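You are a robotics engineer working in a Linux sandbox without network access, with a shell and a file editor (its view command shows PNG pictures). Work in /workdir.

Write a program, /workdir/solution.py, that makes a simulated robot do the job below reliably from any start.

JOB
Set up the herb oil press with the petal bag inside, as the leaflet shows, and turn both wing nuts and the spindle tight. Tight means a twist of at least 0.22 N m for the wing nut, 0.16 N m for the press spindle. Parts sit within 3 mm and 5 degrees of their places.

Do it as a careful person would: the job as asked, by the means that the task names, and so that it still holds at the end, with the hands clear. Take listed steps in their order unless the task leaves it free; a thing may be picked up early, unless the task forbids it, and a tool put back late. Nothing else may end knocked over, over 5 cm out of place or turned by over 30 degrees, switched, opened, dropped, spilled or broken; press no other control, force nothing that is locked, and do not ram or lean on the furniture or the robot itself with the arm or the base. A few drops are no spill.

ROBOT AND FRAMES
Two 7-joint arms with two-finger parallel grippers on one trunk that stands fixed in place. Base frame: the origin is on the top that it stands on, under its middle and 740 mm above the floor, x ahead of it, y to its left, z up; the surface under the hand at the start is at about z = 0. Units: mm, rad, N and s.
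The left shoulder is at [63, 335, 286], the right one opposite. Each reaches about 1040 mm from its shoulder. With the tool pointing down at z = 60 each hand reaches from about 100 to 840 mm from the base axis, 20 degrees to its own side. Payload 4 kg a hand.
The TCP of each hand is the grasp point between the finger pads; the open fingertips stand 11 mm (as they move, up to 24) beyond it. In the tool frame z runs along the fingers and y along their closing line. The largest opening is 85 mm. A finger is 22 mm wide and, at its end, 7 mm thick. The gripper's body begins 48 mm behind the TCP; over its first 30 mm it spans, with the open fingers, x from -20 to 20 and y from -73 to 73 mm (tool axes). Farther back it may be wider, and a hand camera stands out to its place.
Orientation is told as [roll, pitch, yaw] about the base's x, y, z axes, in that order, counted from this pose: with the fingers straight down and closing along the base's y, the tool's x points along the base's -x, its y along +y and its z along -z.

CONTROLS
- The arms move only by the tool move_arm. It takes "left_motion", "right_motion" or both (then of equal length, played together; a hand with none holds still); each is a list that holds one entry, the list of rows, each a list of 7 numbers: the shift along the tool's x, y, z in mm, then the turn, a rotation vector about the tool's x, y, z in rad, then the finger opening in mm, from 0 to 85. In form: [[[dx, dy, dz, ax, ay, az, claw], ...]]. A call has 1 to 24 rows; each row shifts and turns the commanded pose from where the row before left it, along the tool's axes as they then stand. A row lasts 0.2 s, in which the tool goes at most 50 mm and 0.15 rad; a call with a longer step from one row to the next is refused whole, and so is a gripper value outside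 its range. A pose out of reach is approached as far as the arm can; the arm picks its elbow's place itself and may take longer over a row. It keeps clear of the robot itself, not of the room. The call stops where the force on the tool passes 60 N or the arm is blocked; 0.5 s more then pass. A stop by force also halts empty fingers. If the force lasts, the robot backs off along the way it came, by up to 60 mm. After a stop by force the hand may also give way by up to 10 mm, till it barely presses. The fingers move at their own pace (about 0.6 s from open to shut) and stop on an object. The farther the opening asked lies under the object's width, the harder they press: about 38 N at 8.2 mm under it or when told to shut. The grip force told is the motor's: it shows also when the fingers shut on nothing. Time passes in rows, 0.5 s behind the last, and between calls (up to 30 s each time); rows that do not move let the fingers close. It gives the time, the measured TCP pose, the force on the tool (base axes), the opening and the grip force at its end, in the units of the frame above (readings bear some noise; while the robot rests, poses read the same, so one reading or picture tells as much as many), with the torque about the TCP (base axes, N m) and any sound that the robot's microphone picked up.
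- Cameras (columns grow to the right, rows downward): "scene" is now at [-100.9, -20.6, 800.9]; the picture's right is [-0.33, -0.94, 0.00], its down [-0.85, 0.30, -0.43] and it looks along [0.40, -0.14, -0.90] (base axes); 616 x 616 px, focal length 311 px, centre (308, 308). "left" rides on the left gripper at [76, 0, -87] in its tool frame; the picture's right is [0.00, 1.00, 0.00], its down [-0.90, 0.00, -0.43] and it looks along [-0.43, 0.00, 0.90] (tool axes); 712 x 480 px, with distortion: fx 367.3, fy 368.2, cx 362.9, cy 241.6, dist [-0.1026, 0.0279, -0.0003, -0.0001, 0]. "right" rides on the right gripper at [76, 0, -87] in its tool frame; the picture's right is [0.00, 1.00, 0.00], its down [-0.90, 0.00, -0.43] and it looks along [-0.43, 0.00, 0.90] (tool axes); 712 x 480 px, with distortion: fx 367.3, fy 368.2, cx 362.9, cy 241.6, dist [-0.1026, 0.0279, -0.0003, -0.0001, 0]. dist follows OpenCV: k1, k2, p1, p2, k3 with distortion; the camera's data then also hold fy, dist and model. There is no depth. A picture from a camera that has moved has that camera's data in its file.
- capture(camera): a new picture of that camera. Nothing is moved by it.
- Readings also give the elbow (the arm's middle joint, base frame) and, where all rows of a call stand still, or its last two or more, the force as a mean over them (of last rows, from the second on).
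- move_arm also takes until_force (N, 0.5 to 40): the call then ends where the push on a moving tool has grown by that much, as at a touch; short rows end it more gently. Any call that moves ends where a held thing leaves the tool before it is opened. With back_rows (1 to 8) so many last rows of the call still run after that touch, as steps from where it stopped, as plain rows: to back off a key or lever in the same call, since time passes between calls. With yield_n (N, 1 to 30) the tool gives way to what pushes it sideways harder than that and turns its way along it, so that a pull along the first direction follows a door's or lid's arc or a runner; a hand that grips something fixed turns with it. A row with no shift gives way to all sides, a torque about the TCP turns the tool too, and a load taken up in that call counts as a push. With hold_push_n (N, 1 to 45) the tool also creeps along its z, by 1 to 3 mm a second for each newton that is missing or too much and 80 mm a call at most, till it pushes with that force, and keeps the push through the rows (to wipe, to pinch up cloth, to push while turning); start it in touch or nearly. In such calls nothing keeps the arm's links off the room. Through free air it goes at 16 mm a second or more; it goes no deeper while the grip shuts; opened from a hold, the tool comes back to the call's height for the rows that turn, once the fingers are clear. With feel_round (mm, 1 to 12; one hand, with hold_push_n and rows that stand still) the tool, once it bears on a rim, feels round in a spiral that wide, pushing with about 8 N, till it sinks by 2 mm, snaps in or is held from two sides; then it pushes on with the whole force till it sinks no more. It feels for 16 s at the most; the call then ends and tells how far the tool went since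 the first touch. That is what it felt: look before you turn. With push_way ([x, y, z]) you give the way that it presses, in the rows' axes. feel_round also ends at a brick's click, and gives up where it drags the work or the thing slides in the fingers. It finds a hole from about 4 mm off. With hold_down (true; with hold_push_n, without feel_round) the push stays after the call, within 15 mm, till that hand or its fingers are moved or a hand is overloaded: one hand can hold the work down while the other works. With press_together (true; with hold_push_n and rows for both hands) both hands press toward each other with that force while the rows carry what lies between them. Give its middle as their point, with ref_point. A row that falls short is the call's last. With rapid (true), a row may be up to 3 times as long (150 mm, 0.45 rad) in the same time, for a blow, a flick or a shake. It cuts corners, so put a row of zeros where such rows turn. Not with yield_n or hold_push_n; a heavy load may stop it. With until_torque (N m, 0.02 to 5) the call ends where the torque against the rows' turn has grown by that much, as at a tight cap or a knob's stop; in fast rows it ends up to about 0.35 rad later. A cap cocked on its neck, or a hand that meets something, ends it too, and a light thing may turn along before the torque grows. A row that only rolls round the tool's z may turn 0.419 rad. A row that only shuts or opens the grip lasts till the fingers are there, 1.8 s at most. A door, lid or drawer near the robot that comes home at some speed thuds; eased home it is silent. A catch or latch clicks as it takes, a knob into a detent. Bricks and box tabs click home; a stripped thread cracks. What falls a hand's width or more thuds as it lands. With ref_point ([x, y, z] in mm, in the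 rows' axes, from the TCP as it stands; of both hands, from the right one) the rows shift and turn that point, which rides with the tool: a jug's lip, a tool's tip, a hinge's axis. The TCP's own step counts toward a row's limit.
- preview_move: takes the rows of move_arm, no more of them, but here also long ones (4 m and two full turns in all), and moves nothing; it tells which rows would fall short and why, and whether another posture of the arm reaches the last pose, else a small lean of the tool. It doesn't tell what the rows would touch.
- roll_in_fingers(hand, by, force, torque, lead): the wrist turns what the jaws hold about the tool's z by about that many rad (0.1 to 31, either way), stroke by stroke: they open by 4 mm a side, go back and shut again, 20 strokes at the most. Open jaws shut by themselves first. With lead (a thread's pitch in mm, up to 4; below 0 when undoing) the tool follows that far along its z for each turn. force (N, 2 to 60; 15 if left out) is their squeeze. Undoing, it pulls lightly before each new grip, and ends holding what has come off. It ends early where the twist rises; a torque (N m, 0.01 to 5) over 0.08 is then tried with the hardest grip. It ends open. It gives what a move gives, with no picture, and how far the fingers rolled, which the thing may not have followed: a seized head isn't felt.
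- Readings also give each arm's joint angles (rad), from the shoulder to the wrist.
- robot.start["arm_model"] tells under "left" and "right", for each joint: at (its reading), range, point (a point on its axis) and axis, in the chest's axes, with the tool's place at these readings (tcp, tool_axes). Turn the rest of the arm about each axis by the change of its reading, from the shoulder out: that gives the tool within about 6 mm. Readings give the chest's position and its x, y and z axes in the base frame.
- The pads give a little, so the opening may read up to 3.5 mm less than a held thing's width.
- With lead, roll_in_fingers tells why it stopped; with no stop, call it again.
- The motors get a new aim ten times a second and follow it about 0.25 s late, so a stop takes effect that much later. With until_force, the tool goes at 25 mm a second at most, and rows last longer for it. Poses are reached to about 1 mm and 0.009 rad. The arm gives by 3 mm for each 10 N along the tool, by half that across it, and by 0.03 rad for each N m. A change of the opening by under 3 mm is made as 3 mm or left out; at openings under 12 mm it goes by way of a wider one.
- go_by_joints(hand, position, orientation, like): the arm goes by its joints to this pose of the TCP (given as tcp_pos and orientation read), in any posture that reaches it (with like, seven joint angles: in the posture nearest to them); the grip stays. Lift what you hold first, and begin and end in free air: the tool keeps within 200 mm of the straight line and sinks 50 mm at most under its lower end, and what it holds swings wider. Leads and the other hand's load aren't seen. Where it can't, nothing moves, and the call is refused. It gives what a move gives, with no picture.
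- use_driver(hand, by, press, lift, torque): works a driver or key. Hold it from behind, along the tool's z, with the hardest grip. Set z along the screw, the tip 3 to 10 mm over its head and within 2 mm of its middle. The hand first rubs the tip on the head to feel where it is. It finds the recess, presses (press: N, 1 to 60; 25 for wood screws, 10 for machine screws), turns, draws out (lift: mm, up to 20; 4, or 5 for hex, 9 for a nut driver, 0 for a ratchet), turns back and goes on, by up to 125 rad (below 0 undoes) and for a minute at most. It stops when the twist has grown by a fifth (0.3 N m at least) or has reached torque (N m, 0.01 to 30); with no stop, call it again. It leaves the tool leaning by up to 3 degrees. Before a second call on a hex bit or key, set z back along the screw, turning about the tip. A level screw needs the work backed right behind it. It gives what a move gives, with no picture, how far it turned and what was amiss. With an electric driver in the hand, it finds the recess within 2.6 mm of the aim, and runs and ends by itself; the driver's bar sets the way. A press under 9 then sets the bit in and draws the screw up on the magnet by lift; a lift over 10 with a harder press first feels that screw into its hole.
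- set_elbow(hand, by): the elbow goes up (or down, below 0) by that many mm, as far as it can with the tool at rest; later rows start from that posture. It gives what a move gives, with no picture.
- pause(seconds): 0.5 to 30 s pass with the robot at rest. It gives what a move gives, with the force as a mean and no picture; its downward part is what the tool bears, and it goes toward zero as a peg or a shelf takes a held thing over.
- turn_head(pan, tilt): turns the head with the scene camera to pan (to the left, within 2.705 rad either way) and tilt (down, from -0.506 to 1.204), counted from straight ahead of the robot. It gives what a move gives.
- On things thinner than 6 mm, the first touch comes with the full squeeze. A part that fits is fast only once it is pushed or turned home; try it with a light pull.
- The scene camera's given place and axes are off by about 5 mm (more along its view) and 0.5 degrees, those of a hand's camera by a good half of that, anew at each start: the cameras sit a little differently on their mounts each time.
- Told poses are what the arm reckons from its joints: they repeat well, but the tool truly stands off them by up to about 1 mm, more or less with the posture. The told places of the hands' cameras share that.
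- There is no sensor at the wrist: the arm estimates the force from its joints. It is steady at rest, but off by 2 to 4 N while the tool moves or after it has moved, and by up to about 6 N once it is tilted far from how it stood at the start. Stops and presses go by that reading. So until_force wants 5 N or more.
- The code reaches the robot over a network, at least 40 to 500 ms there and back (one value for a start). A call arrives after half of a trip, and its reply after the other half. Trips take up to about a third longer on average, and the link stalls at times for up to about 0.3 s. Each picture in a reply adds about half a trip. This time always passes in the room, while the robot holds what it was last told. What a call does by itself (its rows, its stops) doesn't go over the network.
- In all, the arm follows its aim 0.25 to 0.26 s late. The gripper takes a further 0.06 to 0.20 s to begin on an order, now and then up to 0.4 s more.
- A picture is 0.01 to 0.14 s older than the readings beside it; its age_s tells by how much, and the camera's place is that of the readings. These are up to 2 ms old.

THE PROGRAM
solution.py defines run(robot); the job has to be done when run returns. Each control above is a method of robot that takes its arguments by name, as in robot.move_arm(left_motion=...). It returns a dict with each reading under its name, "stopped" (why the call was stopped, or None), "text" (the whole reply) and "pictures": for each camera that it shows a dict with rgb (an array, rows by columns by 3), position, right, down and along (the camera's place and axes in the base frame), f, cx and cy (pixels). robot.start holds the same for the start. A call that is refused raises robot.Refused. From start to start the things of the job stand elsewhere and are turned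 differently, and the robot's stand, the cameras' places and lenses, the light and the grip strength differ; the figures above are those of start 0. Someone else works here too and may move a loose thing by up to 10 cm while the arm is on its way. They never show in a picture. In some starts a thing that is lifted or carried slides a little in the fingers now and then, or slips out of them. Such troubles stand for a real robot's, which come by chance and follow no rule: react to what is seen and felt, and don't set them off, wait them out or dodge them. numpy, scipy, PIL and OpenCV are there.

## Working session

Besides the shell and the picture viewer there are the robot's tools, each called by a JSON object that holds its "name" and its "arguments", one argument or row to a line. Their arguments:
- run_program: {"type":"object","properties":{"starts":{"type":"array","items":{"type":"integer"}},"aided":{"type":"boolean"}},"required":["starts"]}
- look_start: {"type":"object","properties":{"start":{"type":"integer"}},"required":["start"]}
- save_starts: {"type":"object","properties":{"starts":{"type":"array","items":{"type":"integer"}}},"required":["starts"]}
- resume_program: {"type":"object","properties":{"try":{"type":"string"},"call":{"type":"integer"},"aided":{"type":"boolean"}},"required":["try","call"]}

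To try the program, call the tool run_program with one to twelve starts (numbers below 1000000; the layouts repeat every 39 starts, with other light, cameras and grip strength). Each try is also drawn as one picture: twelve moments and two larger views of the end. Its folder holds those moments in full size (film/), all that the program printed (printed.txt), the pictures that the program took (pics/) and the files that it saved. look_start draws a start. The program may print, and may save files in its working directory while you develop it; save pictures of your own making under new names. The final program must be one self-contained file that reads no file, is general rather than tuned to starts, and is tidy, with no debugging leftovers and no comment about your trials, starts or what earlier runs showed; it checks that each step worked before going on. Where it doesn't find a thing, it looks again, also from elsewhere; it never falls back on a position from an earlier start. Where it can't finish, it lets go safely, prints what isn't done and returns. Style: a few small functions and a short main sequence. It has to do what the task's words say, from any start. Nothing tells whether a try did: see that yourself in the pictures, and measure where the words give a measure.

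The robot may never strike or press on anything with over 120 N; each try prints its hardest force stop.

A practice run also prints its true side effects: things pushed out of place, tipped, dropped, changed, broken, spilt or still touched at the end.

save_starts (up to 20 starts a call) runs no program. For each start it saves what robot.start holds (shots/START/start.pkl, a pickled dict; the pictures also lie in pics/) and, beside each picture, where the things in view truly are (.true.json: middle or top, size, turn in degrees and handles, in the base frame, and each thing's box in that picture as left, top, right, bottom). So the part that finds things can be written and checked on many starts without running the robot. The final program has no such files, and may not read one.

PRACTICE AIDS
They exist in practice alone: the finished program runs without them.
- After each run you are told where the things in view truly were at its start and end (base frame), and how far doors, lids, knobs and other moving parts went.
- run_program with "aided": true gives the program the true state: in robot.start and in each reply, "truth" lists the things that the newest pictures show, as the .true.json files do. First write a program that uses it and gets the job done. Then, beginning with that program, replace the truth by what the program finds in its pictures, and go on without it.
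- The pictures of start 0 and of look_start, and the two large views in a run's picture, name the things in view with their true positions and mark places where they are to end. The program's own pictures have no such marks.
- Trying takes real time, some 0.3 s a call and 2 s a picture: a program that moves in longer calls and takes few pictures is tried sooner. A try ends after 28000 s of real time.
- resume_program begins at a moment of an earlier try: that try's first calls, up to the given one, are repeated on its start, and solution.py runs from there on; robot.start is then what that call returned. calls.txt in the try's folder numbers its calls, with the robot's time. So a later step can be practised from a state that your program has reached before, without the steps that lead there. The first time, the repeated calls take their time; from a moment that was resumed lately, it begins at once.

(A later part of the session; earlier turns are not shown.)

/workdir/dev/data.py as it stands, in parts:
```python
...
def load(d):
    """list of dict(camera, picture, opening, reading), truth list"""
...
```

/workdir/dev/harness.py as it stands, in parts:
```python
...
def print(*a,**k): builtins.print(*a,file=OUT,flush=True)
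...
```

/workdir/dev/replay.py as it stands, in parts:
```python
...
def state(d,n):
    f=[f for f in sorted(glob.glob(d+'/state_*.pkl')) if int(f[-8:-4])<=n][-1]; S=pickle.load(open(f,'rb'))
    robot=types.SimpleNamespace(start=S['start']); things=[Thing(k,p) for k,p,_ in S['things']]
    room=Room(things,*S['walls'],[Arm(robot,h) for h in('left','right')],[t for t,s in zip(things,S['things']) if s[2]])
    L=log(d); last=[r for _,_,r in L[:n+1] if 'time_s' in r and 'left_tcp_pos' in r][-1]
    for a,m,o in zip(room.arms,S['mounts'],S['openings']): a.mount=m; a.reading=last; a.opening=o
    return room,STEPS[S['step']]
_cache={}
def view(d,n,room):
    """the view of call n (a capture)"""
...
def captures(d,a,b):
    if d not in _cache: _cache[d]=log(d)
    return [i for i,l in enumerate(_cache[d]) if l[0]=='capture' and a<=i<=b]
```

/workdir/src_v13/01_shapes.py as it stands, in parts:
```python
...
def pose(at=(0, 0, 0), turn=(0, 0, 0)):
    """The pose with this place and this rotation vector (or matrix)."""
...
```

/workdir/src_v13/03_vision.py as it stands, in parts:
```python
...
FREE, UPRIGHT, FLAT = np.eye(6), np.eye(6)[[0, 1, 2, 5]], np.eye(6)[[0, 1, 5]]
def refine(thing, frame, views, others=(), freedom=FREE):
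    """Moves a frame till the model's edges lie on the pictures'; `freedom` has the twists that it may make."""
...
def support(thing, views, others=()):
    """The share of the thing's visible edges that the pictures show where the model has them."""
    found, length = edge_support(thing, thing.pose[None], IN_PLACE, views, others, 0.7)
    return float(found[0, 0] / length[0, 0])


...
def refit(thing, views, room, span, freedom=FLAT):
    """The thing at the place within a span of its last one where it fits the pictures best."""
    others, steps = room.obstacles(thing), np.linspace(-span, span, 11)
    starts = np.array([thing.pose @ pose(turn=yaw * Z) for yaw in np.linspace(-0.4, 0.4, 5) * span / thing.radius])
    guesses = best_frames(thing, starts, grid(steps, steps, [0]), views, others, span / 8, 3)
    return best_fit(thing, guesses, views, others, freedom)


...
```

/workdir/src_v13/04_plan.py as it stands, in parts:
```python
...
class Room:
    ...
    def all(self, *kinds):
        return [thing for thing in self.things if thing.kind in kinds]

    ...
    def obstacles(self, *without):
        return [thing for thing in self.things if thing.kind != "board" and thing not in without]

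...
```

{"name": "run_program", "arguments": {
  "starts": [2002,2009,2008,2005],
  "aided": true
}}

```text
start 2002: the program ran to its end; ended at 1458 s after 603 calls; force stops 0; side effects: none; picture: runs/041_start2002/film.png
truly, at the start (base frame, mm): press base middle [238.0, -148.0, 70.0], turned -90.0 degrees; drip dish middle [180.0, 112.0, 22.0], turned -98.0 degrees; perforated cylinder middle [203.0, 210.0, 41.0], turned -98.0 degrees; petal bag middle [289.0, 35.0, 27.0], turned -173.0 degrees; wooden piston middle [393.0, 133.0, 29.0], turned 126.0 degrees; crossbar middle [273.0, -508.0, 24.0], turned 0.0 degrees; spacer sleeve middle [198.0, -353.0, 34.0], turned -90.0 degrees; spacer sleeve middle [322.0, -400.0, 34.0], turned 62.0 degrees; wing nut middle [305.0, -313.0, 18.0], turned 16.0 degrees; wing nut middle [314.0, -438.0, 18.0], turned -7.0 degrees; press spindle middle [396.0, -431.0, 25.0], turned -112.0 degrees; press leaflet middle [523.0, -140.0, 133.0], turned -90.0 degrees; dish board middle [245.0, 144.0, 5.0], turned -98.0 degrees; screw board middle [273.0, -428.0, 19.0], turned -90.0 degrees
truly, at the end (base frame, mm): press base middle [238.0, -148.0, 70.0], turned -90.0 degrees; drip dish middle [238.0, -148.0, 25.0], turned -52.0 degrees; perforated cylinder middle [238.0, -147.0, 48.0], turned -49.0 degrees; wooden piston middle [237.0, -146.0, 81.0], turned 46.0 degrees; crossbar middle [238.0, -147.0, 117.0], turned 90.0 degrees; spacer sleeve middle [238.0, -78.0, 85.0], turned -111.0 degrees; spacer sleeve middle [238.0, -218.0, 85.0], turned 101.0 degrees; wing nut middle [238.0, -218.0, 136.0], turned 145.0 degrees; wing nut middle [238.0, -78.0, 136.0], turned -91.0 degrees; press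 spindle middle [238.0, -147.0, 147.0], turned 175.0 degrees; desk fan plug middle [636.0, 560.0, 290.0], turned -90.0 degrees; desk fan cord middle [371.0, 603.0, 171.0]; press leaflet middle [523.0, -140.0, 133.0], turned -90.0 degrees
The press is set up; both wing nuts and the spindle are tight.

start 2009: the program ran to its end; ended at 1443 s after 579 calls; force stops 0; side effects: none; picture: runs/041_start2009/film.png
truly, at the start (base frame, mm): press base middle [238.0, -148.0, 70.0], turned -90.0 degrees; drip dish middle [198.0, 67.0, 22.0], turned -82.0 degrees; perforated cylinder middle [401.0, 130.0, 38.0], turned 116.0 degrees; petal bag middle [300.0, 114.0, 27.0], turned -160.0 degrees; wooden piston middle [328.0, 225.0, 32.0], turned 2.0 degrees; crossbar middle [273.0, -508.0, 24.0], turned 0.0 degrees; spacer sleeve middle [198.0, -353.0, 34.0], turned -90.0 degrees; spacer sleeve middle [395.0, -377.0, 34.0], turned 122.0 degrees; wing nut middle [392.0, -448.0, 18.0], turned 58.0 degrees; wing nut middle [323.0, -391.0, 18.0], turned 56.0 degrees; press spindle middle [316.0, -312.0, 21.0], turned 120.0 degrees; press leaflet middle [526.0, -151.0, 133.0], turned -89.0 degrees; dish board middle [251.0, 115.0, 5.0], turned -82.0 degrees; screw board middle [273.0, -428.0, 19.0], turned -90.0 degrees
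truly, at the end (base frame, mm): press base middle [238.0, -148.0, 70.0], turned -90.0 degrees; drip dish middle [237.0, -148.0, 25.0], turned -37.0 degrees; perforated cylinder middle [237.0, -149.0, 48.0], turned 63.0 degrees; wooden piston middle [238.0, -148.0, 81.0], turned -34.0 degrees; crossbar middle [238.0, -148.0, 117.0], turned 90.0 degrees; spacer sleeve middle [237.0, -218.0, 85.0], turned -126.0 degrees; spacer sleeve middle [238.0, -78.0, 85.0], turned 179.0 degrees; wing nut middle [238.0, -218.0, 136.0], turned 151.0 degrees; wing nut middle [238.0, -78.0, 136.0], turned -92.0 degrees; press spindle middle [238.0, -148.0, 147.0], turned -70.0 degrees; desk fan plug middle [636.0, 560.0, 290.0], turned -90.0 degrees; desk fan cord middle [371.0, 603.0, 171.0]; press leaflet middle [526.0, -151.0, 133.0], turned -89.0 degrees
The press is set up; both wing nuts and the spindle are tight.

start 2008: the program ran to its end; ended at 1993 s after 1079 calls; force stops 0; side effects: none; picture: runs/041_start2008/film.png
truly, at the start (base frame, mm): press base middle [238.0, -148.0, 70.0], turned -90.0 degrees; drip dish middle [213.0, 92.0, 22.0], turned -90.0 degrees; perforated cylinder middle [403.0, 240.0, 38.0], turned 57.0 degrees; petal bag middle [385.0, 0.0, 23.0], turned -121.0 degrees; wooden piston middle [315.0, 247.0, 32.0], turned 178.0 degrees; crossbar middle [273.0, -508.0, 24.0], turned 0.0 degrees; spacer sleeve middle [331.0, -434.0, 34.0], turned 89.0 degrees; spacer sleeve middle [407.0, -377.0, 34.0], turned -173.0 degrees; wing nut middle [273.0, -428.0, 21.0], turned 0.0 degrees; press spindle middle [357.0, -311.0, 21.0], turned 42.0 degrees; press leaflet middle [533.0, -134.0, 133.0], turned -90.0 degrees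; dish board middle [273.0, 132.0, 5.0], turned -90.0 degrees; screw board middle [273.0, -428.0, 19.0], turned -90.0 degrees
truly, at the end (base frame, mm): press base middle [238.0, -148.0, 70.0], turned -90.0 degrees; drip dish middle [238.0, -148.0, 25.0], turned -116.0 degrees; perforated cylinder middle [238.0, -148.0, 48.0], turned -26.0 degrees; wooden piston middle [238.0, -148.0, 81.0], turned 131.0 degrees; crossbar middle [237.0, -149.0, 117.0], turned 90.0 degrees; spacer sleeve middle [237.0, -217.0, 85.0], turned 135.0 degrees; spacer sleeve middle [239.0, -78.0, 85.0], turned -123.0 degrees; wing nut middle [238.0, -78.0, 136.0], turned -33.0 degrees; wing nut middle [237.0, -218.0, 136.0], turned 18.0 degrees; press spindle middle [280.0, 104.0, 25.0], turned 177.0 degrees; desk fan plug middle [636.0, 560.0, 290.0], turned -90.0 degrees; desk fan cord middle [371.0, 603.0, 171.0]; press leaflet middle [545.0, -130.0, 133.0], turned -88.0 degrees
Stopped because the holder is not where it was. Not done: the spindle into the crossbar, tight.

start 2005: the program ran to its end; ended at 1032 s after 468 calls; force stops 0; side effects: none; picture: runs/041_start2005/film.png
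truly, at the start (base frame, mm): press base middle [238.0, -148.0, 70.0], turned -90.0 degrees; drip dish middle [185.0, 88.0, 22.0], turned -81.0 degrees; perforated cylinder middle [179.0, 188.0, 41.0], turned -81.0 degrees; petal bag middle [388.0, 144.0, 23.0], turned 60.0 degrees; wooden piston middle [310.0, 254.0, 32.0], turned -170.0 degrees; crossbar middle [351.0, -539.0, 16.0], turned 84.0 degrees; spacer sleeve middle [323.0, -339.0, 34.0], turned 100.0 degrees; spacer sleeve middle [289.0, -398.0, 34.0], turned -172.0 degrees; wing nut middle [250.0, -466.0, 18.0], turned 63.0 degrees; press spindle middle [358.0, -388.0, 51.0], turned -180.0 degrees; press leaflet middle [530.0, -108.0, 133.0], turned -90.0 degrees; screw board middle [273.0, -428.0, 19.0], turned -90.0 degrees
truly, at the end (base frame, mm): press base middle [238.0, -148.0, 70.0], turned -90.0 degrees; drip dish middle [239.0, -147.0, 25.0], turned -63.0 degrees; perforated cylinder middle [238.0, -147.0, 48.0], turned -122.0 degrees; wooden piston middle [238.0, -146.0, 81.0], turned 135.0 degrees; crossbar middle [239.0, -148.0, 117.0], turned 90.0 degrees; spacer sleeve middle [238.0, -78.0, 85.0], turned 141.0 degrees; spacer sleeve middle [238.0, -218.0, 85.0], turned -130.0 degrees; wing nut middle [238.0, -218.0, 136.0], turned -108.0 degrees; wing nut middle [238.0, -78.0, 136.0], turned -33.0 degrees; press spindle middle [239.0, -148.0, 147.0], turned -115.0 degrees; desk fan plug middle [636.0, 560.0, 290.0], turned -90.0 degrees; desk fan cord middle [371.0, 603.0, 171.0]; press leaflet middle [530.0, -108.0, 133.0], turned -90.0 degrees
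The press is set up; both wing nuts and the spindle are tight.
```

```bash
cd /workdir && . ./env.sh && cat env.sh lg.sh; ./lg.sh 041 150 | grep "^##\|TROUBLE\|plan_push\|found_in" | cut -c1-170
```

```text
export PYTHONPATH=$PYTHONPATH:/workdir/dev OMP_NUM_THREADS=1
c(){ grep "^  #" /workdir/runs/$1/log.txt | awk -v a=$2 -v b=$3 '{n=substr($1,2)+0} n>=a&&n<=b' | cut -c3-${4:-210}; }
f () 
{ 
    c $1 $2 $3 330 | sed 's/ F\[[^]]*\] Tz[-0-9.]*//; s/ g[0-9.]* q/ q/; s/\[[0-9.]*|[0-9]*\]//; s/{.position[^}]*}//' | grep -v capture | cut -c1-170
}
g () 
{ 
    ./lg.sh $1 170 | awk -v a=$2 -v b=$3 '{n=$2; gsub(/[#:]/,"",n); n+=0} n>=a&&n<=b' | grep -v "sight_base\|find_base" | sed 's/ < bring < advance.*//; s/ < recover.*//; s/\[[0-9]*s\]$//; s/  */ /g' | cut -c1-140
}
#!/bin/bash
# lg.sh rundir-prefix : hook lines only
for d in runs/$1*; do echo "## $d"; grep -v '^  #' $d/log.txt | cut -c1-${2:-200}; done
## runs/041_start2002
TROUBLE #94: the left arm did not get through: stopped in row 4 (left hand): the held thing left the tool; the commanded pose is now the measured one 
TROUBLE #283: the nut has tilted in the fingers @ check_grasp < set_down < bring < advance < carry_out
TROUBLE #286: the right arm did not get through: stopped in row 10 (right hand): the held thing left the tool; the commanded pose is now the measured 
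## runs/041_start2005
## runs/041_start2008
TROUBLE #60: the dish has been moved @ pick < bring < advance < carry_out
TROUBLE #370: the right arm did not get through: stopped in row 7 (right hand): the held thing left the tool; the commanded pose is now the measured o
TROUBLE #538: the right arm did not get through: stopped in row 4 (right hand): the held thing left the tool; the commanded pose is now the measured o
TROUBLE #589: the right arm did not get through: stopped in row 4 (right hand): the held thing left the tool; the commanded pose is now the measured o
TROUBLE #641: the spindle has tilted in the fingers @ check_grasp < put_in < bring < advance < carry_out
TROUBLE #701: the right arm did not get through: stopped in row 8 (right hand): the held thing left the tool; the commanded pose is now the measured o
TROUBLE #768: the holder is not where it was @ inspect < bring < advance < carry_out
TROUBLE #809: the holder is not where it was @ inspect < bring < advance < carry_out
TROUBLE #851: the holder is not where it was @ inspect < bring < advance < carry_out
TROUBLE #895: the holder is not where it was @ inspect < bring < advance < carry_out
TROUBLE #939: the holder is not where it was @ inspect < bring < advance < carry_out
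TROUBLE #983: the holder is not where it was @ inspect < bring < advance < carry_out
TROUBLE #1027: the holder is not where it was @ inspect < bring < advance < carry_out
TROUBLE #1071: the holder is not where it was @ inspect < bring < advance < carry_out
## runs/041_start2009
TROUBLE #55: the dish is not where it was @ inspect < bring < advance < carry_out
```

```bash
cd /workdir && . ./env.sh && ./lg.sh 041_start2008 200 | awk '{n=$2; gsub(/[#:]/,"",n); n+=0} n>=480&&n<=860' | grep -v "sight_base\|find_base" | sed 's/ < bring < advance.*//; s/ < recover.*//; s/\[[0-9]*s\]$//; s/  */ /g' | cut -c1-170
```

```text
twist_rises #493 True calls 5 T 0.39 
turn_nut #494 calls 34 
confirm #496 [237. -78. 136.] err[-0.6 -0.3 0.2] t0/0 local [-0.1 -0.1 0. ] 
carry_out #496 ==== nut done t=933.8 real=883 
next_move #496 spindle stand 20 right w45/53 tilt 27>45 to [ 359. -386. 9.] 
inspect #505 holder [ 357.6 -386.5 23.2] t0 moved 1.1 sup 0.88 
inspect #509 spindle [ 359. -313. 21.] err[-0.2 1.1 -0.4] t65/67 moved 4.5 sup 0.63 
next_move #509 spindle stand 18 right w45/53 tilt 2>68 to [ 358. -387. 9.] 
pick #517 op 46.0 [ 359. -312. 66.] err[ 0.9 0.8 -0.1] t67/67 
check_grasp #519 [ 357. -387. 107.] err[0.4 0.6 0. ] t0/1 sup 0.68 SLID [ 0. -0. 0.] [ 0. -0. 0.] 
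lower #524 calls 5 off [ 0.2 -0.5 1. ] F[ 1. 2.6 -2.1] [ 358. -387. 51.] err[-0.3 1. -0.3] t0/1 
next_move #526 spindle fit 3 right w45/61 tilt 0>0 to [ 237. -148. 121.] 
inspect #531 spindle [ 357. -386. 50.] err[ 0.2 1.3 -1.1] t0/0 moved 1.7 sup 0.78 
next_move #531 spindle fit 1 right w45/61 tilt 0>0 to [ 237. -148. 121.] 
TROUBLE #538: the right arm did not get through: stopped in row 4 (right hand): the held thing left the tool; the commanded pose is now the measured one @ follow < straig
look_again #577 spi[ 361 -387 50] 
next_move #577 spindle fit 4 right w45/61 tilt 7>0 to [ 236. -147. 121.] 
inspect #581 spindle [ 360. -383. 50.] err[ 1.3 2.8 -1.4] t0/4 moved 3.9 sup 0.74 
next_move #581 spindle fit 3 right w45/61 tilt 0>0 to [ 236. -147. 121.] 
pick #588 op 45.5 [ 361. -384. 95.] err[-3.2 4.1 -2.1] t0/10 
TROUBLE #589: the right arm did not get through: stopped in row 4 (right hand): the held thing left the tool; the commanded pose is now the measured one @ follow < travel
look_again #627 spi[ 388 -387 49] 
next_move #627 spindle fit 6 right w45/61 tilt 4>0 to [ 237. -147. 121.] 
inspect #631 spindle [ 389. -385. 50.] err[ 0.9 3.1 -1.2] t0/4 moved 2.1 sup 0.69 
next_move #631 spindle fit 5 right w45/61 tilt 0>0 to [ 237. -147. 121.] 
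pick #639 op 45.5 [ 389. -384. 95.] err[-4. 3.8 0.6] t0/8 
TROUBLE #641: the spindle has tilted in the fingers @ check_grasp < put_in
check_grasp #646 [ 359. -386. 103.] err[ 0.9 0.4 -0.4] t0/1 sup 0.75 SLID [-2.4 0. -3.7] [ 0. 0. -0.] 
lower #650 calls 4 off [-0.7 0.2 4.7] F[-1. 0. 2.7] [ 357. -386. 54.] err[ 1.1 -0.3 -0.5] t0/0 
put_aside #652 
look_again #687 spi[ 373 -701 16] 
next_move #687 spindle shift 32 right w12/28 tilt 21>26 to [ 490. -523. 5.] 
inspect #692 spindle [ 372. -702. 15.] err[ 0.5 2.4 -1.2] t74/75 moved 1.7 sup 0.70 
next_move #692 spindle shift 31 right w12/28 tilt 16>18 to [ 461. -453. 5.] 
pick #700 op 11.7 [ 371. -701. 59.] err[ 0.1 2.8 -1.6] t74/75 
TROUBLE #701: the right arm did not get through: stopped in row 8 (right hand): the held thing left the tool; the commanded pose is now the measured one @ follow < travel
look_again #740 spi[ 452 -471 41] 
next_move #740 spindle shift 41 right w12/28 tilt 23>40 to [291. 118. 68.] 
inspect #744 spindle [ 452. -472. 43.] err[0.4 1.1 1.1] t179/180 moved 2.1 sup 0.67 
next_move #744 spindle shift 41 right w45/61 tilt 21>41 to [291. 118. 67.] 
pick #753 op 45.2 [ 453. -472. 88.] err[1. 1.2 1.3] t178/180 
check_grasp #757 [297. 84. 79.] err[-1.2 0.9 0. ] t119/120 sup 0.76 SLID [-0. 0. 0.] [ 0. -0. 0.] 
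lower #761 calls 4 off [-0.5 0.5 -0.5] F[ 1. 3.3 -3. ] [300. 85. 47.] err[-1.3 1.5 -0.7] t118/120 
next_move #763 spindle stand 30 right w12/28 tilt 53>68 to [ 358. -387. 9.] 
TROUBLE #768: the holder is not where it was @ inspect
look_again #805 spi[280 106 24] 
next_move #805 spindle stand 18 right w45/61 tilt 22>53 to [ 358. -387. 9.] 
TROUBLE #809: the holder is not where it was @ inspect
look_again #847 spi[280 106 24] 
next_move #847 spindle stand 18 right w45/61 tilt 22>53 to [ 358. -387. 9.] 
TROUBLE #851: the holder is not where it was @ inspect
```

View /workdir/runs/041_start2008/film.png

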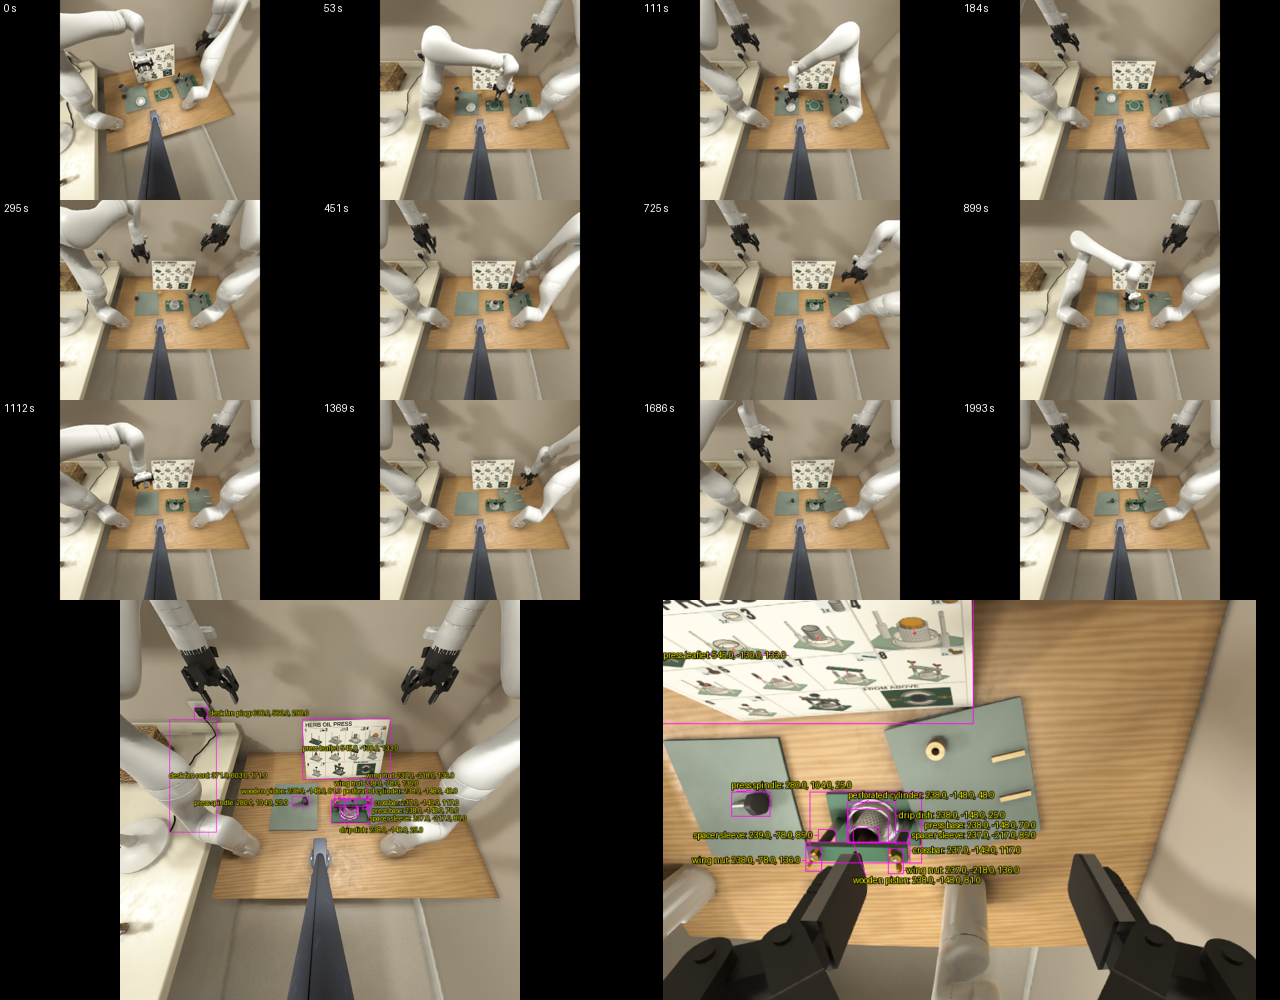

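```bash
cd /workdir && . ./env.sh && ls runs/041_start2008 | grep -v "^state_" | head -20; ls runs/041_start2008/pics | head -5; sed -n 1,60p dev/harness.py; f 041_start2008 531 540; f 041_start2008 581 592
```

```text
calls.txt
film
film.png
log.pkl
log.txt
pics
printed.txt
solution.py
000_left.json
000_left.png
000_right.json
000_right.png
000_scene.json
"""dev only: wraps the robot, logs calls and truth"""
import time,pickle,numpy as np,builtins
OUT=open("log.txt","a")
def print(*a,**k): builtins.print(*a,file=OUT,flush=True)
class Log:
    def __init__(s,robot):
        s.r=robot; s.start=robot.start; s.Refused=robot.Refused; s.n=0; s.t0=time.time(); s.truth=robot.start.get('truth'); s.f=open('log.pkl','wb'); s.last=robot.start
        pickle.dump(('start',{},{k:v for k,v in robot.start.items() if k!='pictures'}),s.f)
    def __getattr__(s,name):
        def f(**k):
            s.n+=1; t=time.time()
            try: r=getattr(s.r,name)(**k)
            except s.Refused as e: print(f'  #{s.n} {name} REFUSED {e}'); raise
            if r.get('truth'): s.truth=r['truth']
            pickle.dump((name,k,{a:(b if a!='pictures' else {c:{x:y for x,y in p.items() if x!='rgb'} for c,p in b.items()}) for a,b in r.items()}),s.f); s.f.flush()
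            h=k.get('hand') or ('left' if 'left_motion' in k else 'right')
            if 'time_s' in r:
                s.last=r; rows=k.get(h+'_motion'); opt={a:(np.round(b,2).tolist() if not isinstance(b,str) else b) for a,b in k.items() if 'motion' not in a and a!='hand'}
                extra={a:b for a,b in r.items() if not a.startswith(('left','right','chest','head','time','text','truth','pictures','stopped'))}
                print(f"  #{s.n} t{r['time_s']} {h[0]} {name if name!='move_arm' else len(rows[0])} {opt or ''} p{r[h+'_tcp_pos']} o{r[h+'_orientation']} F{r[h+'_force']} Tz{r[h+'_torque'][2]} op{rows[0][-1][6] if rows else ''}/{r[h+'_opening']} g{r[h+'_grasp_force']} q{np.round(r[h+'_joint angles'],1).tolist()} {r['stopped'] or ''} {extra or ''} [{time.time()-t:.1f}|{time.time()-s.t0:.0f}]".replace(', ',','),flush=True)
            else: print(f"  #{s.n} {name} {k.get('camera','')} {r['text'][:200] if name!='capture' else ''} [{time.time()-t:.1f}]",flush=True)
            return r
        return f
    def true(s,word):
        return [(t['centre'],t['yaw'],t['tilt']) for t in s.truth or [] if word in t['name']]
#532 t997.2 r 2  p[357.5,-385.5,139.3] o[-0.004,0.0,-0.6] op61.0/61.1 q[-0.7,0.3,-0.6,2.2,0.3,0.7,2.4]   
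#534 t998.2 r 1  p[356.7,-384.9,118.3] o[0.003,0.009,-0.602] op61.0/61.1 q[-0.7,0.4,-0.6,2.2,0.3,0.6,2.4]   
#535 t999.8 r 5 {'until_force': 8} p[358.0,-385.7,94.7] o[0.002,-0.005,-0.602] op61.0/61.1 q[-0.6,0.4,-0.6,2.3,0.4,0.6,2.3]   
#536 t1000.6 r 1  p[357.2,-385.8,93.7] o[0.002,-0.005,-0.593] op61.0/61.1 q[-0.6,0.4,-0.6,2.3,0.4,0.5,2.3]   
#537 t1001.8 r 1  p[357.0,-386.0,93.7] o[0.0,0.0,-0.595] op35.0/45.5 q[-0.6,0.4,-0.6,2.3,0.4,0.6,2.3]   
#538 t1003.2 r 4  p[356.7,-386.5,138.9] o[-0.002,-0.002,-0.595] op35.0/35.1 q[-0.7,0.3,-0.7,2.2,0.3,0.7,2.4] stopped in row 4 (right hand): the held thing left the tool; 
#539 t1004.9 l 1  p[462.5,335.9,449.9] o[0.0,-0.005,3.142] op41.5/41.6 q[0.4,0.2,0.6,1.2,-0.1,1.8,0.2]   
#540 t1005.7 l 1  p[462.4,335.8,449.9] o[0.0,-0.005,3.142] op41.5/41.6 q[0.4,0.2,0.6,1.2,-0.1,1.8,0.2]   
#582 t1082.5 r 2  p[360.7,-383.1,138.8] o[0.005,-0.002,2.571] op61.0/61.1 q[-0.1,0.3,0.1,2.2,-0.1,0.7,-0.3]   
#584 t1083.6 r 1  p[360.0,-383.8,119.2] o[0.0,0.004,2.569] op61.0/61.1 q[-0.1,0.3,0.1,2.2,-0.1,0.6,-0.3]   
#585 t1085.4 r 6 {'until_force': 8} p[360.1,-383.0,93.9] o[-0.007,-0.002,2.569] op61.0/61.1 q[-0.1,0.4,0.1,2.3,-0.1,0.5,-0.3]   
#586 t1086.2 r 1  p[360.0,-382.9,93.9] o[0.0,0.004,2.569] op61.0/61.1 q[-0.1,0.4,0.1,2.3,-0.1,0.5,-0.3]   
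#587 t1087.3 r 1  p[359.6,-383.2,94.1] o[0.005,-0.002,2.567] op35.0/45.5 q[-0.1,0.4,0.1,2.3,-0.1,0.5,-0.3]   
#588 t1088.8 r 4  p[360.1,-383.8,139.3] o[-0.007,0.0,2.569] op35.0/45.5 q[-0.1,0.3,0.1,2.2,-0.1,0.7,-0.3]   
#589 t1089.9 r 11  p[358.4,-342.1,179.3] o[0.009,0.005,2.716] op35.0/35.1 q[0.0,0.2,0.1,2.2,-0.0,0.8,-0.4] stopped in row 4 (right hand): the held thing left the tool; th
#590 t1090.7 l 1  p[462.5,334.5,449.5] o[0.002,0.0,-3.134] op85.0/85.3 q[0.4,0.2,0.5,1.2,-0.1,1.8,0.1]   
#591 t1091.5 l 1  p[462.5,334.5,449.5] o[0.002,0.0,-3.134] op85.0/85.3 q[0.4,0.2,0.5,1.2,-0.1,1.8,0.1]   
#592 t1092.5 r 1  p[358.5,-341.8,179.3] o[0.007,0.005,2.718] op55.0/55.1 q[0.0,0.2,0.1,2.2,-0.0,0.8,-0.4]   
```

```bash
cd /workdir && . ./env.sh && cat > dev/track.py <<'E'
import sys,pickle,numpy as np
run,word=sys.argv[1],sys.argv[2]; a,b=(int(x) for x in sys.argv[3:5]) if len(sys.argv)>4 else (0,10**6)
f=open(f'/workdir/runs/{run}/log.pkl','rb'); n=-1; last=None
while True:
    try: name,k,r=pickle.load(f)
    except EOFError: break
    n+=1
    if not a<=n<=b: continue
    t=[(np.round(t['centre']).tolist(),round(t['yaw']),round(t['tilt'])) for t in r.get('truth') or [] if word in t['name']]
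    if t and (last is None or len(t)!=len(last) or np.abs(np.array([x[0] for x in t])-[x[0] for x in last]).max()>1.5): print(n,name,r.get('time_s'),t); last=t
E
python dev/track.py 041_start2008 "screw board"; echo; python dev/track.py 041_start2008 "spindle" 480 770; c 041_start2008 536 538 330;  c 041_start2008 587 589 330
```

```text
0 start 0.0 [([273.0, -428.0, 19.0], -90, 0)]
588 move_arm 1088.8 [([283.0, -430.0, 51.0], -91, 11)]
589 move_arm 1089.9 [([301.0, -429.0, 19.0], -90, 0)]
639 move_arm 1173.6 [([312.0, -428.0, 47.0], -92, 11)]
640 move_arm 1176.3 [([317.0, -338.0, 25.0], -77, 3)]

480 move_arm 899.2 [([359.0, -314.0, 21.0], 10, 67)]
517 move_arm 970.9 [([358.0, -313.0, 66.0], 11, 67)]
518 move_arm 974.8 [([357.0, -388.0, 107.0], 67, 1)]
521 move_arm 977.6 [([359.0, -388.0, 83.0], 67, 1)]
522 move_arm 978.4 [([357.0, -387.0, 82.0], 67, 1)]
524 move_arm 982.7 [([358.0, -388.0, 51.0], 67, 1)]
538 move_arm 1003.2 [([359.0, -386.0, 51.0], 62, 4)]
588 move_arm 1088.8 [([364.0, -388.0, 97.0], 62, 10)]
589 move_arm 1089.9 [([387.0, -388.0, 51.0], 60, 4)]
639 move_arm 1173.6 [([393.0, -388.0, 94.0], 57, 8)]
640 move_arm 1176.3 [([248.0, -144.0, 194.0], 115, 22)]
644 move_arm 1179.0 [([250.0, -144.0, 201.0], 114, 22)]
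645 move_arm 1182.0 [([358.0, -386.0, 103.0], 58, 1)]
647 move_arm 1183.9 [([356.0, -387.0, 102.0], 58, 0)]
648 move_arm 1185.7 [([358.0, -387.0, 82.0], 58, 1)]
650 move_arm 1189.4 [([356.0, -386.0, 55.0], 58, 0)]
651 move_arm 1190.6 [([382.0, -549.0, 39.0], -67, 121)]
652 move_arm 1192.1 [([398.0, -698.0, 16.0], 77, 75)]
653 move_arm 1193.1 [([371.0, -704.0, 16.0], 180, 75)]
700 move_arm 1287.1 [([371.0, -704.0, 61.0], 179, 75)]
701 move_arm 1290.5 [([455.0, -481.0, 43.0], 177, 169)]
702 move_arm 1291.2 [([452.0, -473.0, 42.0], 176, 180)]
753 move_arm 1392.7 [([452.0, -473.0, 87.0], 177, 180)]
755 move_arm 1399.5 [([505.0, -377.0, 503.0], -166, 169)]
756 move_arm 1403.7 [([298.0, 83.0, 79.0], -85, 120)]
758 move_arm 1404.8 [([302.0, 83.0, 79.0], -84, 120)]
759 move_arm 1407.3 [([301.0, 83.0, 52.0], -84, 120)]
761 move_arm 1409.6 [([301.0, 83.0, 48.0], -85, 120)]
762 move_arm 1410.8 [([280.0, 104.0, 25.0], 176, 75)]
#536 t1000.6 r 1  p[357.2,-385.8,93.7] o[0.002,-0.005,-0.593] F[2.4,2.4,-0.1] Tz-0.07 op61.0/61.1 g0.1 q[-0.6,0.4,-0.6,2.3,0.4,0.5,2.3]   [0.9|944]
#537 t1001.8 r 1  p[357.0,-386.0,93.7] o[0.0,0.0,-0.595] F[2.3,1.6,-0.6] Tz0.04 op35.0/45.5 g28.6 q[-0.6,0.4,-0.6,2.3,0.4,0.6,2.3]   [1.0|945]
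#538 t1003.2 r 4  p[356.7,-386.5,138.9] o[-0.002,-0.002,-0.595] F[-0.6,1.7,-1.5] Tz-0.12 op35.0/35.1 g0.1 q[-0.7,0.3,-0.7,2.2,0.3,0.7,2.4] stopped in row 4 (right hand): the held thing left the tool; the commanded pose is now the measured one  [1.1|946]
#587 t1087.3 r 1  p[359.6,-383.2,94.1] o[0.005,-0.002,2.567] F[0.7,0.3,0.7] Tz-0.04 op35.0/45.5 g29.3 q[-0.1,0.4,0.1,2.3,-0.1,0.5,-0.3]   [0.9|1010]
#588 t1088.8 r 4  p[360.1,-383.8,139.3] o[-0.007,0.0,2.569] F[0.6,-0.2,-6.3] Tz-0.15 op35.0/45.5 g28.5 q[-0.1,0.3,0.1,2.2,-0.1,0.7,-0.3]   [1.3|1012]
#589 t1089.9 r 11  p[358.4,-342.1,179.3] o[0.009,0.005,2.716] F[1.2,-0.2,-0.8] Tz-0.07 op35.0/35.1 g0.0 q[0.0,0.2,0.1,2.2,-0.0,0.8,-0.4] stopped in row 4 (right hand): the held thing left the tool; the commanded pose is now the measured one  [1.0|1013]
```

```bash
cd /workdir && . ./env.sh && grep -n "HOLDER\|\"holder\"\|\"spindle\"" src/01_shapes.py; grep -h "^inspect.*holder" runs/03[3-7]*/log.txt runs/041*/log.txt | awk '{print $(NF-3), $(NF-1)}' | tr '\n' ';'; echo; grep -H "^inspect.*spindle.* t0/[0-9] " runs/03[0-7]*/log.txt runs/041*/log.txt | grep " 5[012].\]\| 49.\]" | sed 's/runs.//; s/.log.txt:inspect//; s/  */ /g' | cut -c1-110; cat dev/replay.py | head -70
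```

```text
196:POST_X, POST_TOP, SHOULDER_TOP, BOARD_TOP, HOLDER_TOP = 70, 140, 61, 9, 28
197:HOLDER = pose((85, 40, BOARD_TOP))
212:    "spindle": [rod(5.4, 0, 56), rod(10, 56, 65.5, colour="dark"), rod(21.9, 65.5, 81, colour="dark")],
214:    "holder": [rod(16, 0, HOLDER_TOP, bore=6.8)],
0.5 0.85;1.4 0.89;0.5 0.90;0.3 0.89;0.5 0.89;0.8 0.83;1.4 0.83;0.3 0.86;1.5 0.88;0.7 0.81;2.3 0.85;0.9 0.86;1.5 0.87;0.6 0.87;0.4 0.90;0.4 0.89;1.5 0.92;1.8 0.87;1.2 0.87;0.5 0.87;0.8 0.88;0.9 0.87;2.5 0.88;2.3 0.89;1.0 0.90;0.7 0.88;0.6 0.85;1.8 0.89;1.6 0.89;1.2 0.84;0.6 0.90;1.2 0.87;1.6 0.84;1.3 0.88;1.1 0.88;2.1 0.82;
030_start69 #606 spindle [ 356. -388. 49.] err[-1.5 -0.1 -2.2] t0/0 moved 1.6 sup 0.65 [1s]
032_start104 #668 spindle [ 358. -288. 50.] err[-0.8 1.1 -1.5] t0/0 moved 1.7 sup 0.80 [1s]
032_start111 #521 spindle [ 358. -387. 49.] err[-0.5 0.7 -2. ] t0/0 moved 2.2 sup 0.80 [1s]
032_start39 #412 spindle [ 355. -416. 50.] err[ 0.7 0.4 -1.2] t0/0 moved 2.3 sup 0.78 [1s]
032_start40 #646 spindle [ 356. -238. 50.] err[-1. -0.3 -1.4] t0/0 moved 0.8 sup 0.80 [1s]
032_start41 #503 spindle [ 357. -387. 50.] err[ 0.3 1. -1.1] t0/0 moved 1.6 sup 0.79 [1s]
032_start42 #503 spindle [ 357. -288. 49.] err[ 0.1 0.1 -1.8] t0/0 moved 0.9 sup 0.79 [1s]
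032_start44 #532 spindle [ 354. -385. 50.] err[-1. 0.6 -1.4] t0/0 moved 1.1 sup 0.83 [1s]
032_start45 #541 spindle [ 357. -389. 50.] err[-0.9 -0.7 -1.2] t0/0 moved 1.6 sup 0.76 [1s]
032_start98 #618 spindle [ 359. -388. 50.] err[ 0.9 -1. -1.5] t0/0 moved 2.0 sup 0.82 [1s]
033_start49 #617 spindle [ 355. -319. 50.] err[-0.9 -0.6 -1.2] t0/0 moved 1.9 sup 0.76 [1s]
033_start51 #490 spindle [ 363. -261. 50.] err[-0.2 0.5 -1.2] t0/0 moved 1.9 sup 0.77 [1s]
033_start51 #771 spindle [ 362. -260. 49.] err[ 0.2 1.5 -1.6] t0/0 moved 1.3 sup 0.82 [1s]
033_start51 #1357 spindle [ 362. -260. 50.] err[ 0.3 0.8 -1.2] t0/0 moved 1.3 sup 0.79 [1s]
033_start53 #468 spindle [ 356. -387. 50.] err[-0.6 0.5 -1.4] t0/0 moved 1.8 sup 0.79 [1s]
033_start54 #446 spindle [ 358. -386. 49.] err[-0.2 0.7 -2.2] t0/0 moved 1.3 sup 0.77 [1s]
033_start55 #473 spindle [ 359. -388. 49.] err[ 0.6 -0.1 -1.8] t0/0 moved 3.9 sup 0.78 [1s]
033_start57 #678 spindle [ 350. -384. 49.] err[-0.7 -0.1 -2.3] t0/0 moved 2.0 sup 0.77 [1s]
033_start58 #442 spindle [ 357. -387. 49.] err[-1.2 0.9 -1.8] t0/0 moved 0.7 sup 0.79 [1s]
033_start60 #468 spindle [ 353. -389. 49.] err[-1. -0.4 -1.7] t0/0 moved 1.8 sup 0.81 [1s]
034_start48 #302 spindle [ 355. -186. 50.] err[ 1.8 -0.6 -1.4] t0/0 moved 1.3 sup 0.81 [1s]
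035_start52 #151 spindle [ 359. -386. 49.] err[ 0.8 0.7 -1.9] t0/0 moved 1.3 sup 0.80 [1s]
036_start63 #469 spindle [ 359. -287. 49.] err[ 0.3 0.2 -1.6] t0/0 moved 2.0 sup 0.79 [1s]
036_start64 #622 spindle [ 358. -387. 50.] err[-0. 1.4 -1.1] t0/0 moved 4.5 sup 0.75 [1s]
036_start67 #468 spindle [ 362. -318. 49.] err[ 0.3 0. -1.6] t0/0 moved 1.0 sup 0.77 [1s]
036_start70 #418 spindle [ 363. -394. 49.] err[ 0.6 0.2 -1.6] t0/0 moved 4.6 sup 0.82 [1s]
036_start71 #478 spindle [ 357. -388. 49.] err[-0.4 -0.4 -1.5] t0/0 moved 2.0 sup 0.82 [1s]
036_start73 #575 spindle [ 355. -394. 50.] err[ 0.2 -0.2 -1.2] t0/0 moved 2.4 sup 0.81 [1s]
036_start75 #454 spindle [ 359. -283. 49.] err[-0.9 0.1 -1.6] t0/0 moved 2.0 sup 0.81 [1s]
036_start76 #617 spindle [ 357. -389. 50.] err[-1.2 -0.4 -1.4] t0/0 moved 1.8 sup 0.83 [1s]
036_start77 #654 spindle [ 364. -291. 49.] err[-0.4 0.9 -1.5] t0/0 moved 1.9 sup 0.83 [1s]
036_start87 #578 spindle [ 353. -184. 49.] err[ 0.1 -0.3 -1.7] t0/0 moved 0.8 sup 0.80 [1s]
036_start90 #627 spindle [ 363. -260. 50.] err[ 0.4 1.4 -1.3] t0/0 moved 1.7 sup 0.83 [1s]
037_start101 #918 spindle [ 358. -286. 49.] err[ 0.1 1.6 -1.5] t0/0 moved 1.8 sup 0.81 [1s]
037_start103 #452 spindle [ 360. -388. 50.] err[ 1.6 -0.1 -1.1] t0/0 moved 5.2 sup 0.78 [1s]
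037_start107 #505 spindle [ 360. -388. 50.] err[ 1.1 -0.2 -1. ] t0/0 moved 2.3 sup 0.76 [1s]
037_start113 #488 spindle [ 359. -340. 50.] err[ 0.6 -1.7 -1.4] t0/0 moved 2.0 sup 0.79 [1s]
037_start116 #550 spindle [ 362. -293. 50.] err[-1.2 -0.5 -0.9] t0/0 moved 0.4 sup 0.80 [1s]
037_start120 #457 spindle [ 359. -287. 50.] err[ 1. 0. -1.] t0/0 moved 1.2 sup 0.81 [1s]
037_start126 #448 spindle [ 353. -184. 50.] err[ 0.5 1. -1.4] t0/0 moved 1.1 sup 0.76 [1s]
037_start129 #487 spindle [ 363. -263. 50.] err[ 1.8 0. -0.8] t0/0 moved 1.5 sup 0.80 [1s]
037_start129 #573 spindle [ 363. -264. 49.] err[ 1.4 -0.7 -1.8] t0/0 moved 0.8 sup 0.74 [1s]
037_start133 #385 spindle [ 358. -389. 49.] err[ 0.3 -1.1 -1.8] t0/0 moved 3.8 sup 0.78 [1s]
037_start96 #652 spindle [ 350. -384. 49.] err[-0.5 0.5 -1.7] t0/0 moved 0.9 sup 0.77 [1s]
041_start2002 #568 spindle [ 358. -387. 50.] err[-0. 0.8 -1.2] t0/0 moved 0.6 sup 0.77 [1s]
041_start2005 #434 spindle [ 358. -387. 50.] err[ 0.4 0.8 -1.4] t0/0 moved 1.5 sup 0.77 [1s]
041_start2008 #531 spindle [ 357. -386. 50.] err[ 0.2 1.3 -1.1] t0/0 moved 1.7 sup 0.78 [1s]
041_start2008 #581 spindle [ 360. -383. 50.] err[ 1.3 2.8 -1.4] t0/4 moved 3.9 sup 0.74 [1s]
041_start2008 #631 spindle [ 389. -385. 50.] err[ 0.9 3.1 -1.2] t0/4 moved 2.1 sup 0.69 [1s]
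041_start2009 #539 spindle [ 357. -390. 49.] err[-0.7 -1.1 -1.5] t0/0 moved 1.1 sup 0.79 [1s]
"""dev: pictures and room states of a hooked run"""
import sys,pickle,types,glob; sys.path.insert(0,'/workdir/dev')
from lib import *
def state(d,n):
    f=[f for f in sorted(glob.glob(d+'/state_*.pkl')) if int(f[-8:-4])<=n][-1]; S=pickle.load(open(f,'rb'))
    robot=types.SimpleNamespace(start=S['start']); things=[Thing(k,p) for k,p,_ in S['things']]
    room=Room(things,*S['walls'],[Arm(robot,h) for h in('left','right')],[t for t,s in zip(things,S['things']) if s[2]])
    L=log(d); last=[r for _,_,r in L[:n+1] if 'time_s' in r and 'left_tcp_pos' in r][-1]
    for a,m,o in zip(room.arms,S['mounts'],S['openings']): a.mount=m; a.reading=last; a.opening=o
    return room,STEPS[S['step']]
_cache={}
def view(d,n,room):
    """the view of call n (a capture)"""
    if d not in _cache: _cache[d]=log(d)
    L=_cache[d]; caps=[i for i,l in enumerate(L) if l[0]=='capture']; assert n in caps,[c for c in caps if abs(c-n)<9]
    files=[f for f in sorted(glob.glob(d+'/pics/*.png'),key=lambda f:int(f.split('/')[-1].split('_')[0])) if '/000_' not in f]
    cam=L[n][1]['camera']; p=dict(L[n][2]['pictures'][cam]); p['rgb']=cv2.imread(files[caps.index(n)])[...,::-1].copy()
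    if cam=='scene': return View(p)
    r=[r for _,_,r in L[:n] if 'left_tcp_pos' in r][-1]; a=[a for a in room.arms if a.name==cam][0]
    v=View(p,a.mount,hand_model(tool_of(r,cam),r[cam+'_opening'])); v.truth=L[n][2].get('truth'); v.tool=tool_of(r,cam); return v
def captures(d,a,b):
    if d not in _cache: _cache[d]=log(d)
    return [i for i,l in enumerate(_cache[d]) if l[0]=='capture' and a<=i<=b]
```

```bash
cd /workdir && . ./env.sh && cat > /tmp/h1.py <<'E'
import re,glob,sys
from replay import *
import replay
np.set_printoptions(precision=1,suppress=True)
for d in sorted(glob.glob('/workdir/runs/03[67]_*')+glob.glob('/workdir/runs/041*')):
    for l in open(d+'/log.txt'):
        m=re.match(r'inspect #(\d+) spindle \[\s*(\S+)\s+(\S+)\s+(49|50|51)\.\].* t0/(\d) ',l)
        if not m: continue
        n=int(m[1]); room,step=state(d,n); caps=captures(d,n-4,n+6)[:3]; views=[view(d,c,room) for c in caps]
        sp=room.all('spindle')[0]; h=room.all('holder')[0]
        sp.pose=pose((float(m[2]),float(m[3]),50-sp.centre[2]))
        sp.pose=refine(sp,sp.pose,views,room.obstacles(sp),UPRIGHT)
        f=refit(h,views,room,3,UPRIGHT)
        print(d[-13:],n,len(caps),'tilt',m[5],'off told',(sp.middle-h.middle)[:2],'off refit',(sp.middle-f.middle)[:2],round(np.linalg.norm((sp.middle-f.middle)[:2]),1),'z',f.pose[2,3].round(1),sp.pose[2,3].round(1),'sup %.2f'%support(f,views,room.obstacles(h)),flush=True)
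    replay._cache.clear()
E
python /tmp/h1.py
```

```text
s/036_start63 469 3 tilt 0 off told [0.8 0.6] off refit [1.  0.8] 1.3 z 9.3 9.1 sup 0.76
s/036_start64 622 3 tilt 0 off told [-0.2 -0.1] off refit [0.3 0.5] 0.6 z 9.3 9.3 sup 0.74
s/036_start67 468 3 tilt 0 off told [-0.6  0.1] off refit [-0.7 -0.2] 0.7 z 10.0 9.3 sup 0.73
s/036_start70 418 3 tilt 0 off told [0.2 0.1] off refit [-0.4 -0.3] 0.5 z 8.2 9.1 sup 0.74
s/036_start71 478 3 tilt 0 off told [-1.1 -0.7] off refit [-1.  -0.3] 1.0 z 8.7 8.8 sup 0.75
s/036_start73 575 3 tilt 0 off told [0.2 0.4] off refit [0.5 0.6] 0.8 z 9.7 8.9 sup 0.72
s/036_start75 454 3 tilt 0 off told [-0.9  0.2] off refit [-0.8  0.2] 0.8 z 8.7 8.9 sup 0.74
s/036_start76 617 3 tilt 0 off told [ 0.1 -1.5] off refit [-0.3 -0.8] 0.9 z 10.0 9.1 sup 0.76
s/036_start77 654 3 tilt 0 off told [0.9 0.4] off refit [0.8 0.4] 0.9 z 9.9 8.8 sup 0.74
s/036_start87 578 3 tilt 0 off told [-0.   0.5] off refit [-0.1  0.5] 0.5 z 9.5 8.7 sup 0.71
s/036_start90 627 3 tilt 0 off told [0.7 0.8] off refit [0.9 0.6] 1.1 z 8.6 9.4 sup 0.73
/037_start101 918 3 tilt 0 off told [0.4 0.3] off refit [0.3 0.4] 0.5 z 9.8 8.8 sup 0.70
/037_start103 452 3 tilt 0 off told [-0.8  0.4] off refit [0.3 0.2] 0.3 z 9.4 9.1 sup 0.68
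/037_start107 505 3 tilt 0 off told [ 1.5 -0.6] off refit [ 1.4 -0. ] 1.4 z 10.5 9.4 sup 0.73
/037_start113 488 3 tilt 0 off told [ 0.3 -2.1] off refit [-0.  0.] 0.0 z 10.0 9.2 sup 0.74
/037_start116 550 3 tilt 0 off told [-0.2 -0.2] off refit [-0.4  0.2] 0.4 z 10.6 9.6 sup 0.72
/037_start120 457 3 tilt 0 off told [0.9 0.2] off refit [1.3 0.4] 1.4 z 8.2 9.4 sup 0.69
/037_start126 448 3 tilt 0 off told [-0.   0.8] off refit [-0.   0.5] 0.5 z 9.5 9.1 sup 0.70
/037_start129 487 3 tilt 0 off told [-0.4 -1.2] off refit [ 0.5 -0.7] 0.9 z 8.1 9.9 sup 0.74
/037_start129 573 3 tilt 0 off told [ 0.1 -0.2] off refit [ 0.2 -0.3] 0.4 z 9.1 9.0 sup 0.74
/037_start133 385 3 tilt 0 off told [-1.4 -1.3] off refit [-0.7 -0.3] 0.8 z 9.9 8.7 sup 0.78
s/037_start96 652 3 tilt 0 off told [-0.3 -1.1] off refit [-0.4 -1.2] 1.3 z 10.1 9.1 sup 0.72
041_start2002 568 3 tilt 0 off told [0.2 0. ] off refit [0.1 0.1] 0.1 z 9.5 9.2 sup 0.73
041_start2005 434 3 tilt 0 off told [-0.6 -0.9] off refit [ 0.2 -0. ] 0.2 z 9.3 9.1 sup 0.72
041_start2008 531 3 tilt 0 off told [-0.5  0.9] off refit [-0.4  1. ] 1.1 z 10.1 9.2 sup 0.70
041_start2008 581 3 tilt 4 off told [2.7 3.2] off refit [2.8 3.3] 4.3 z 9.2 9.1 sup 0.66
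041_start2008 631 3 tilt 4 off told [31.2  1.6] off refit [26.1  3.8] 26.3 z 8.6 9.3 sup 0.05
041_start2009 539 3 tilt 0 off told [-0. -1.] off refit [-0.6 -0.7] 0.9 z 9.8 8.8 sup 0.71
```

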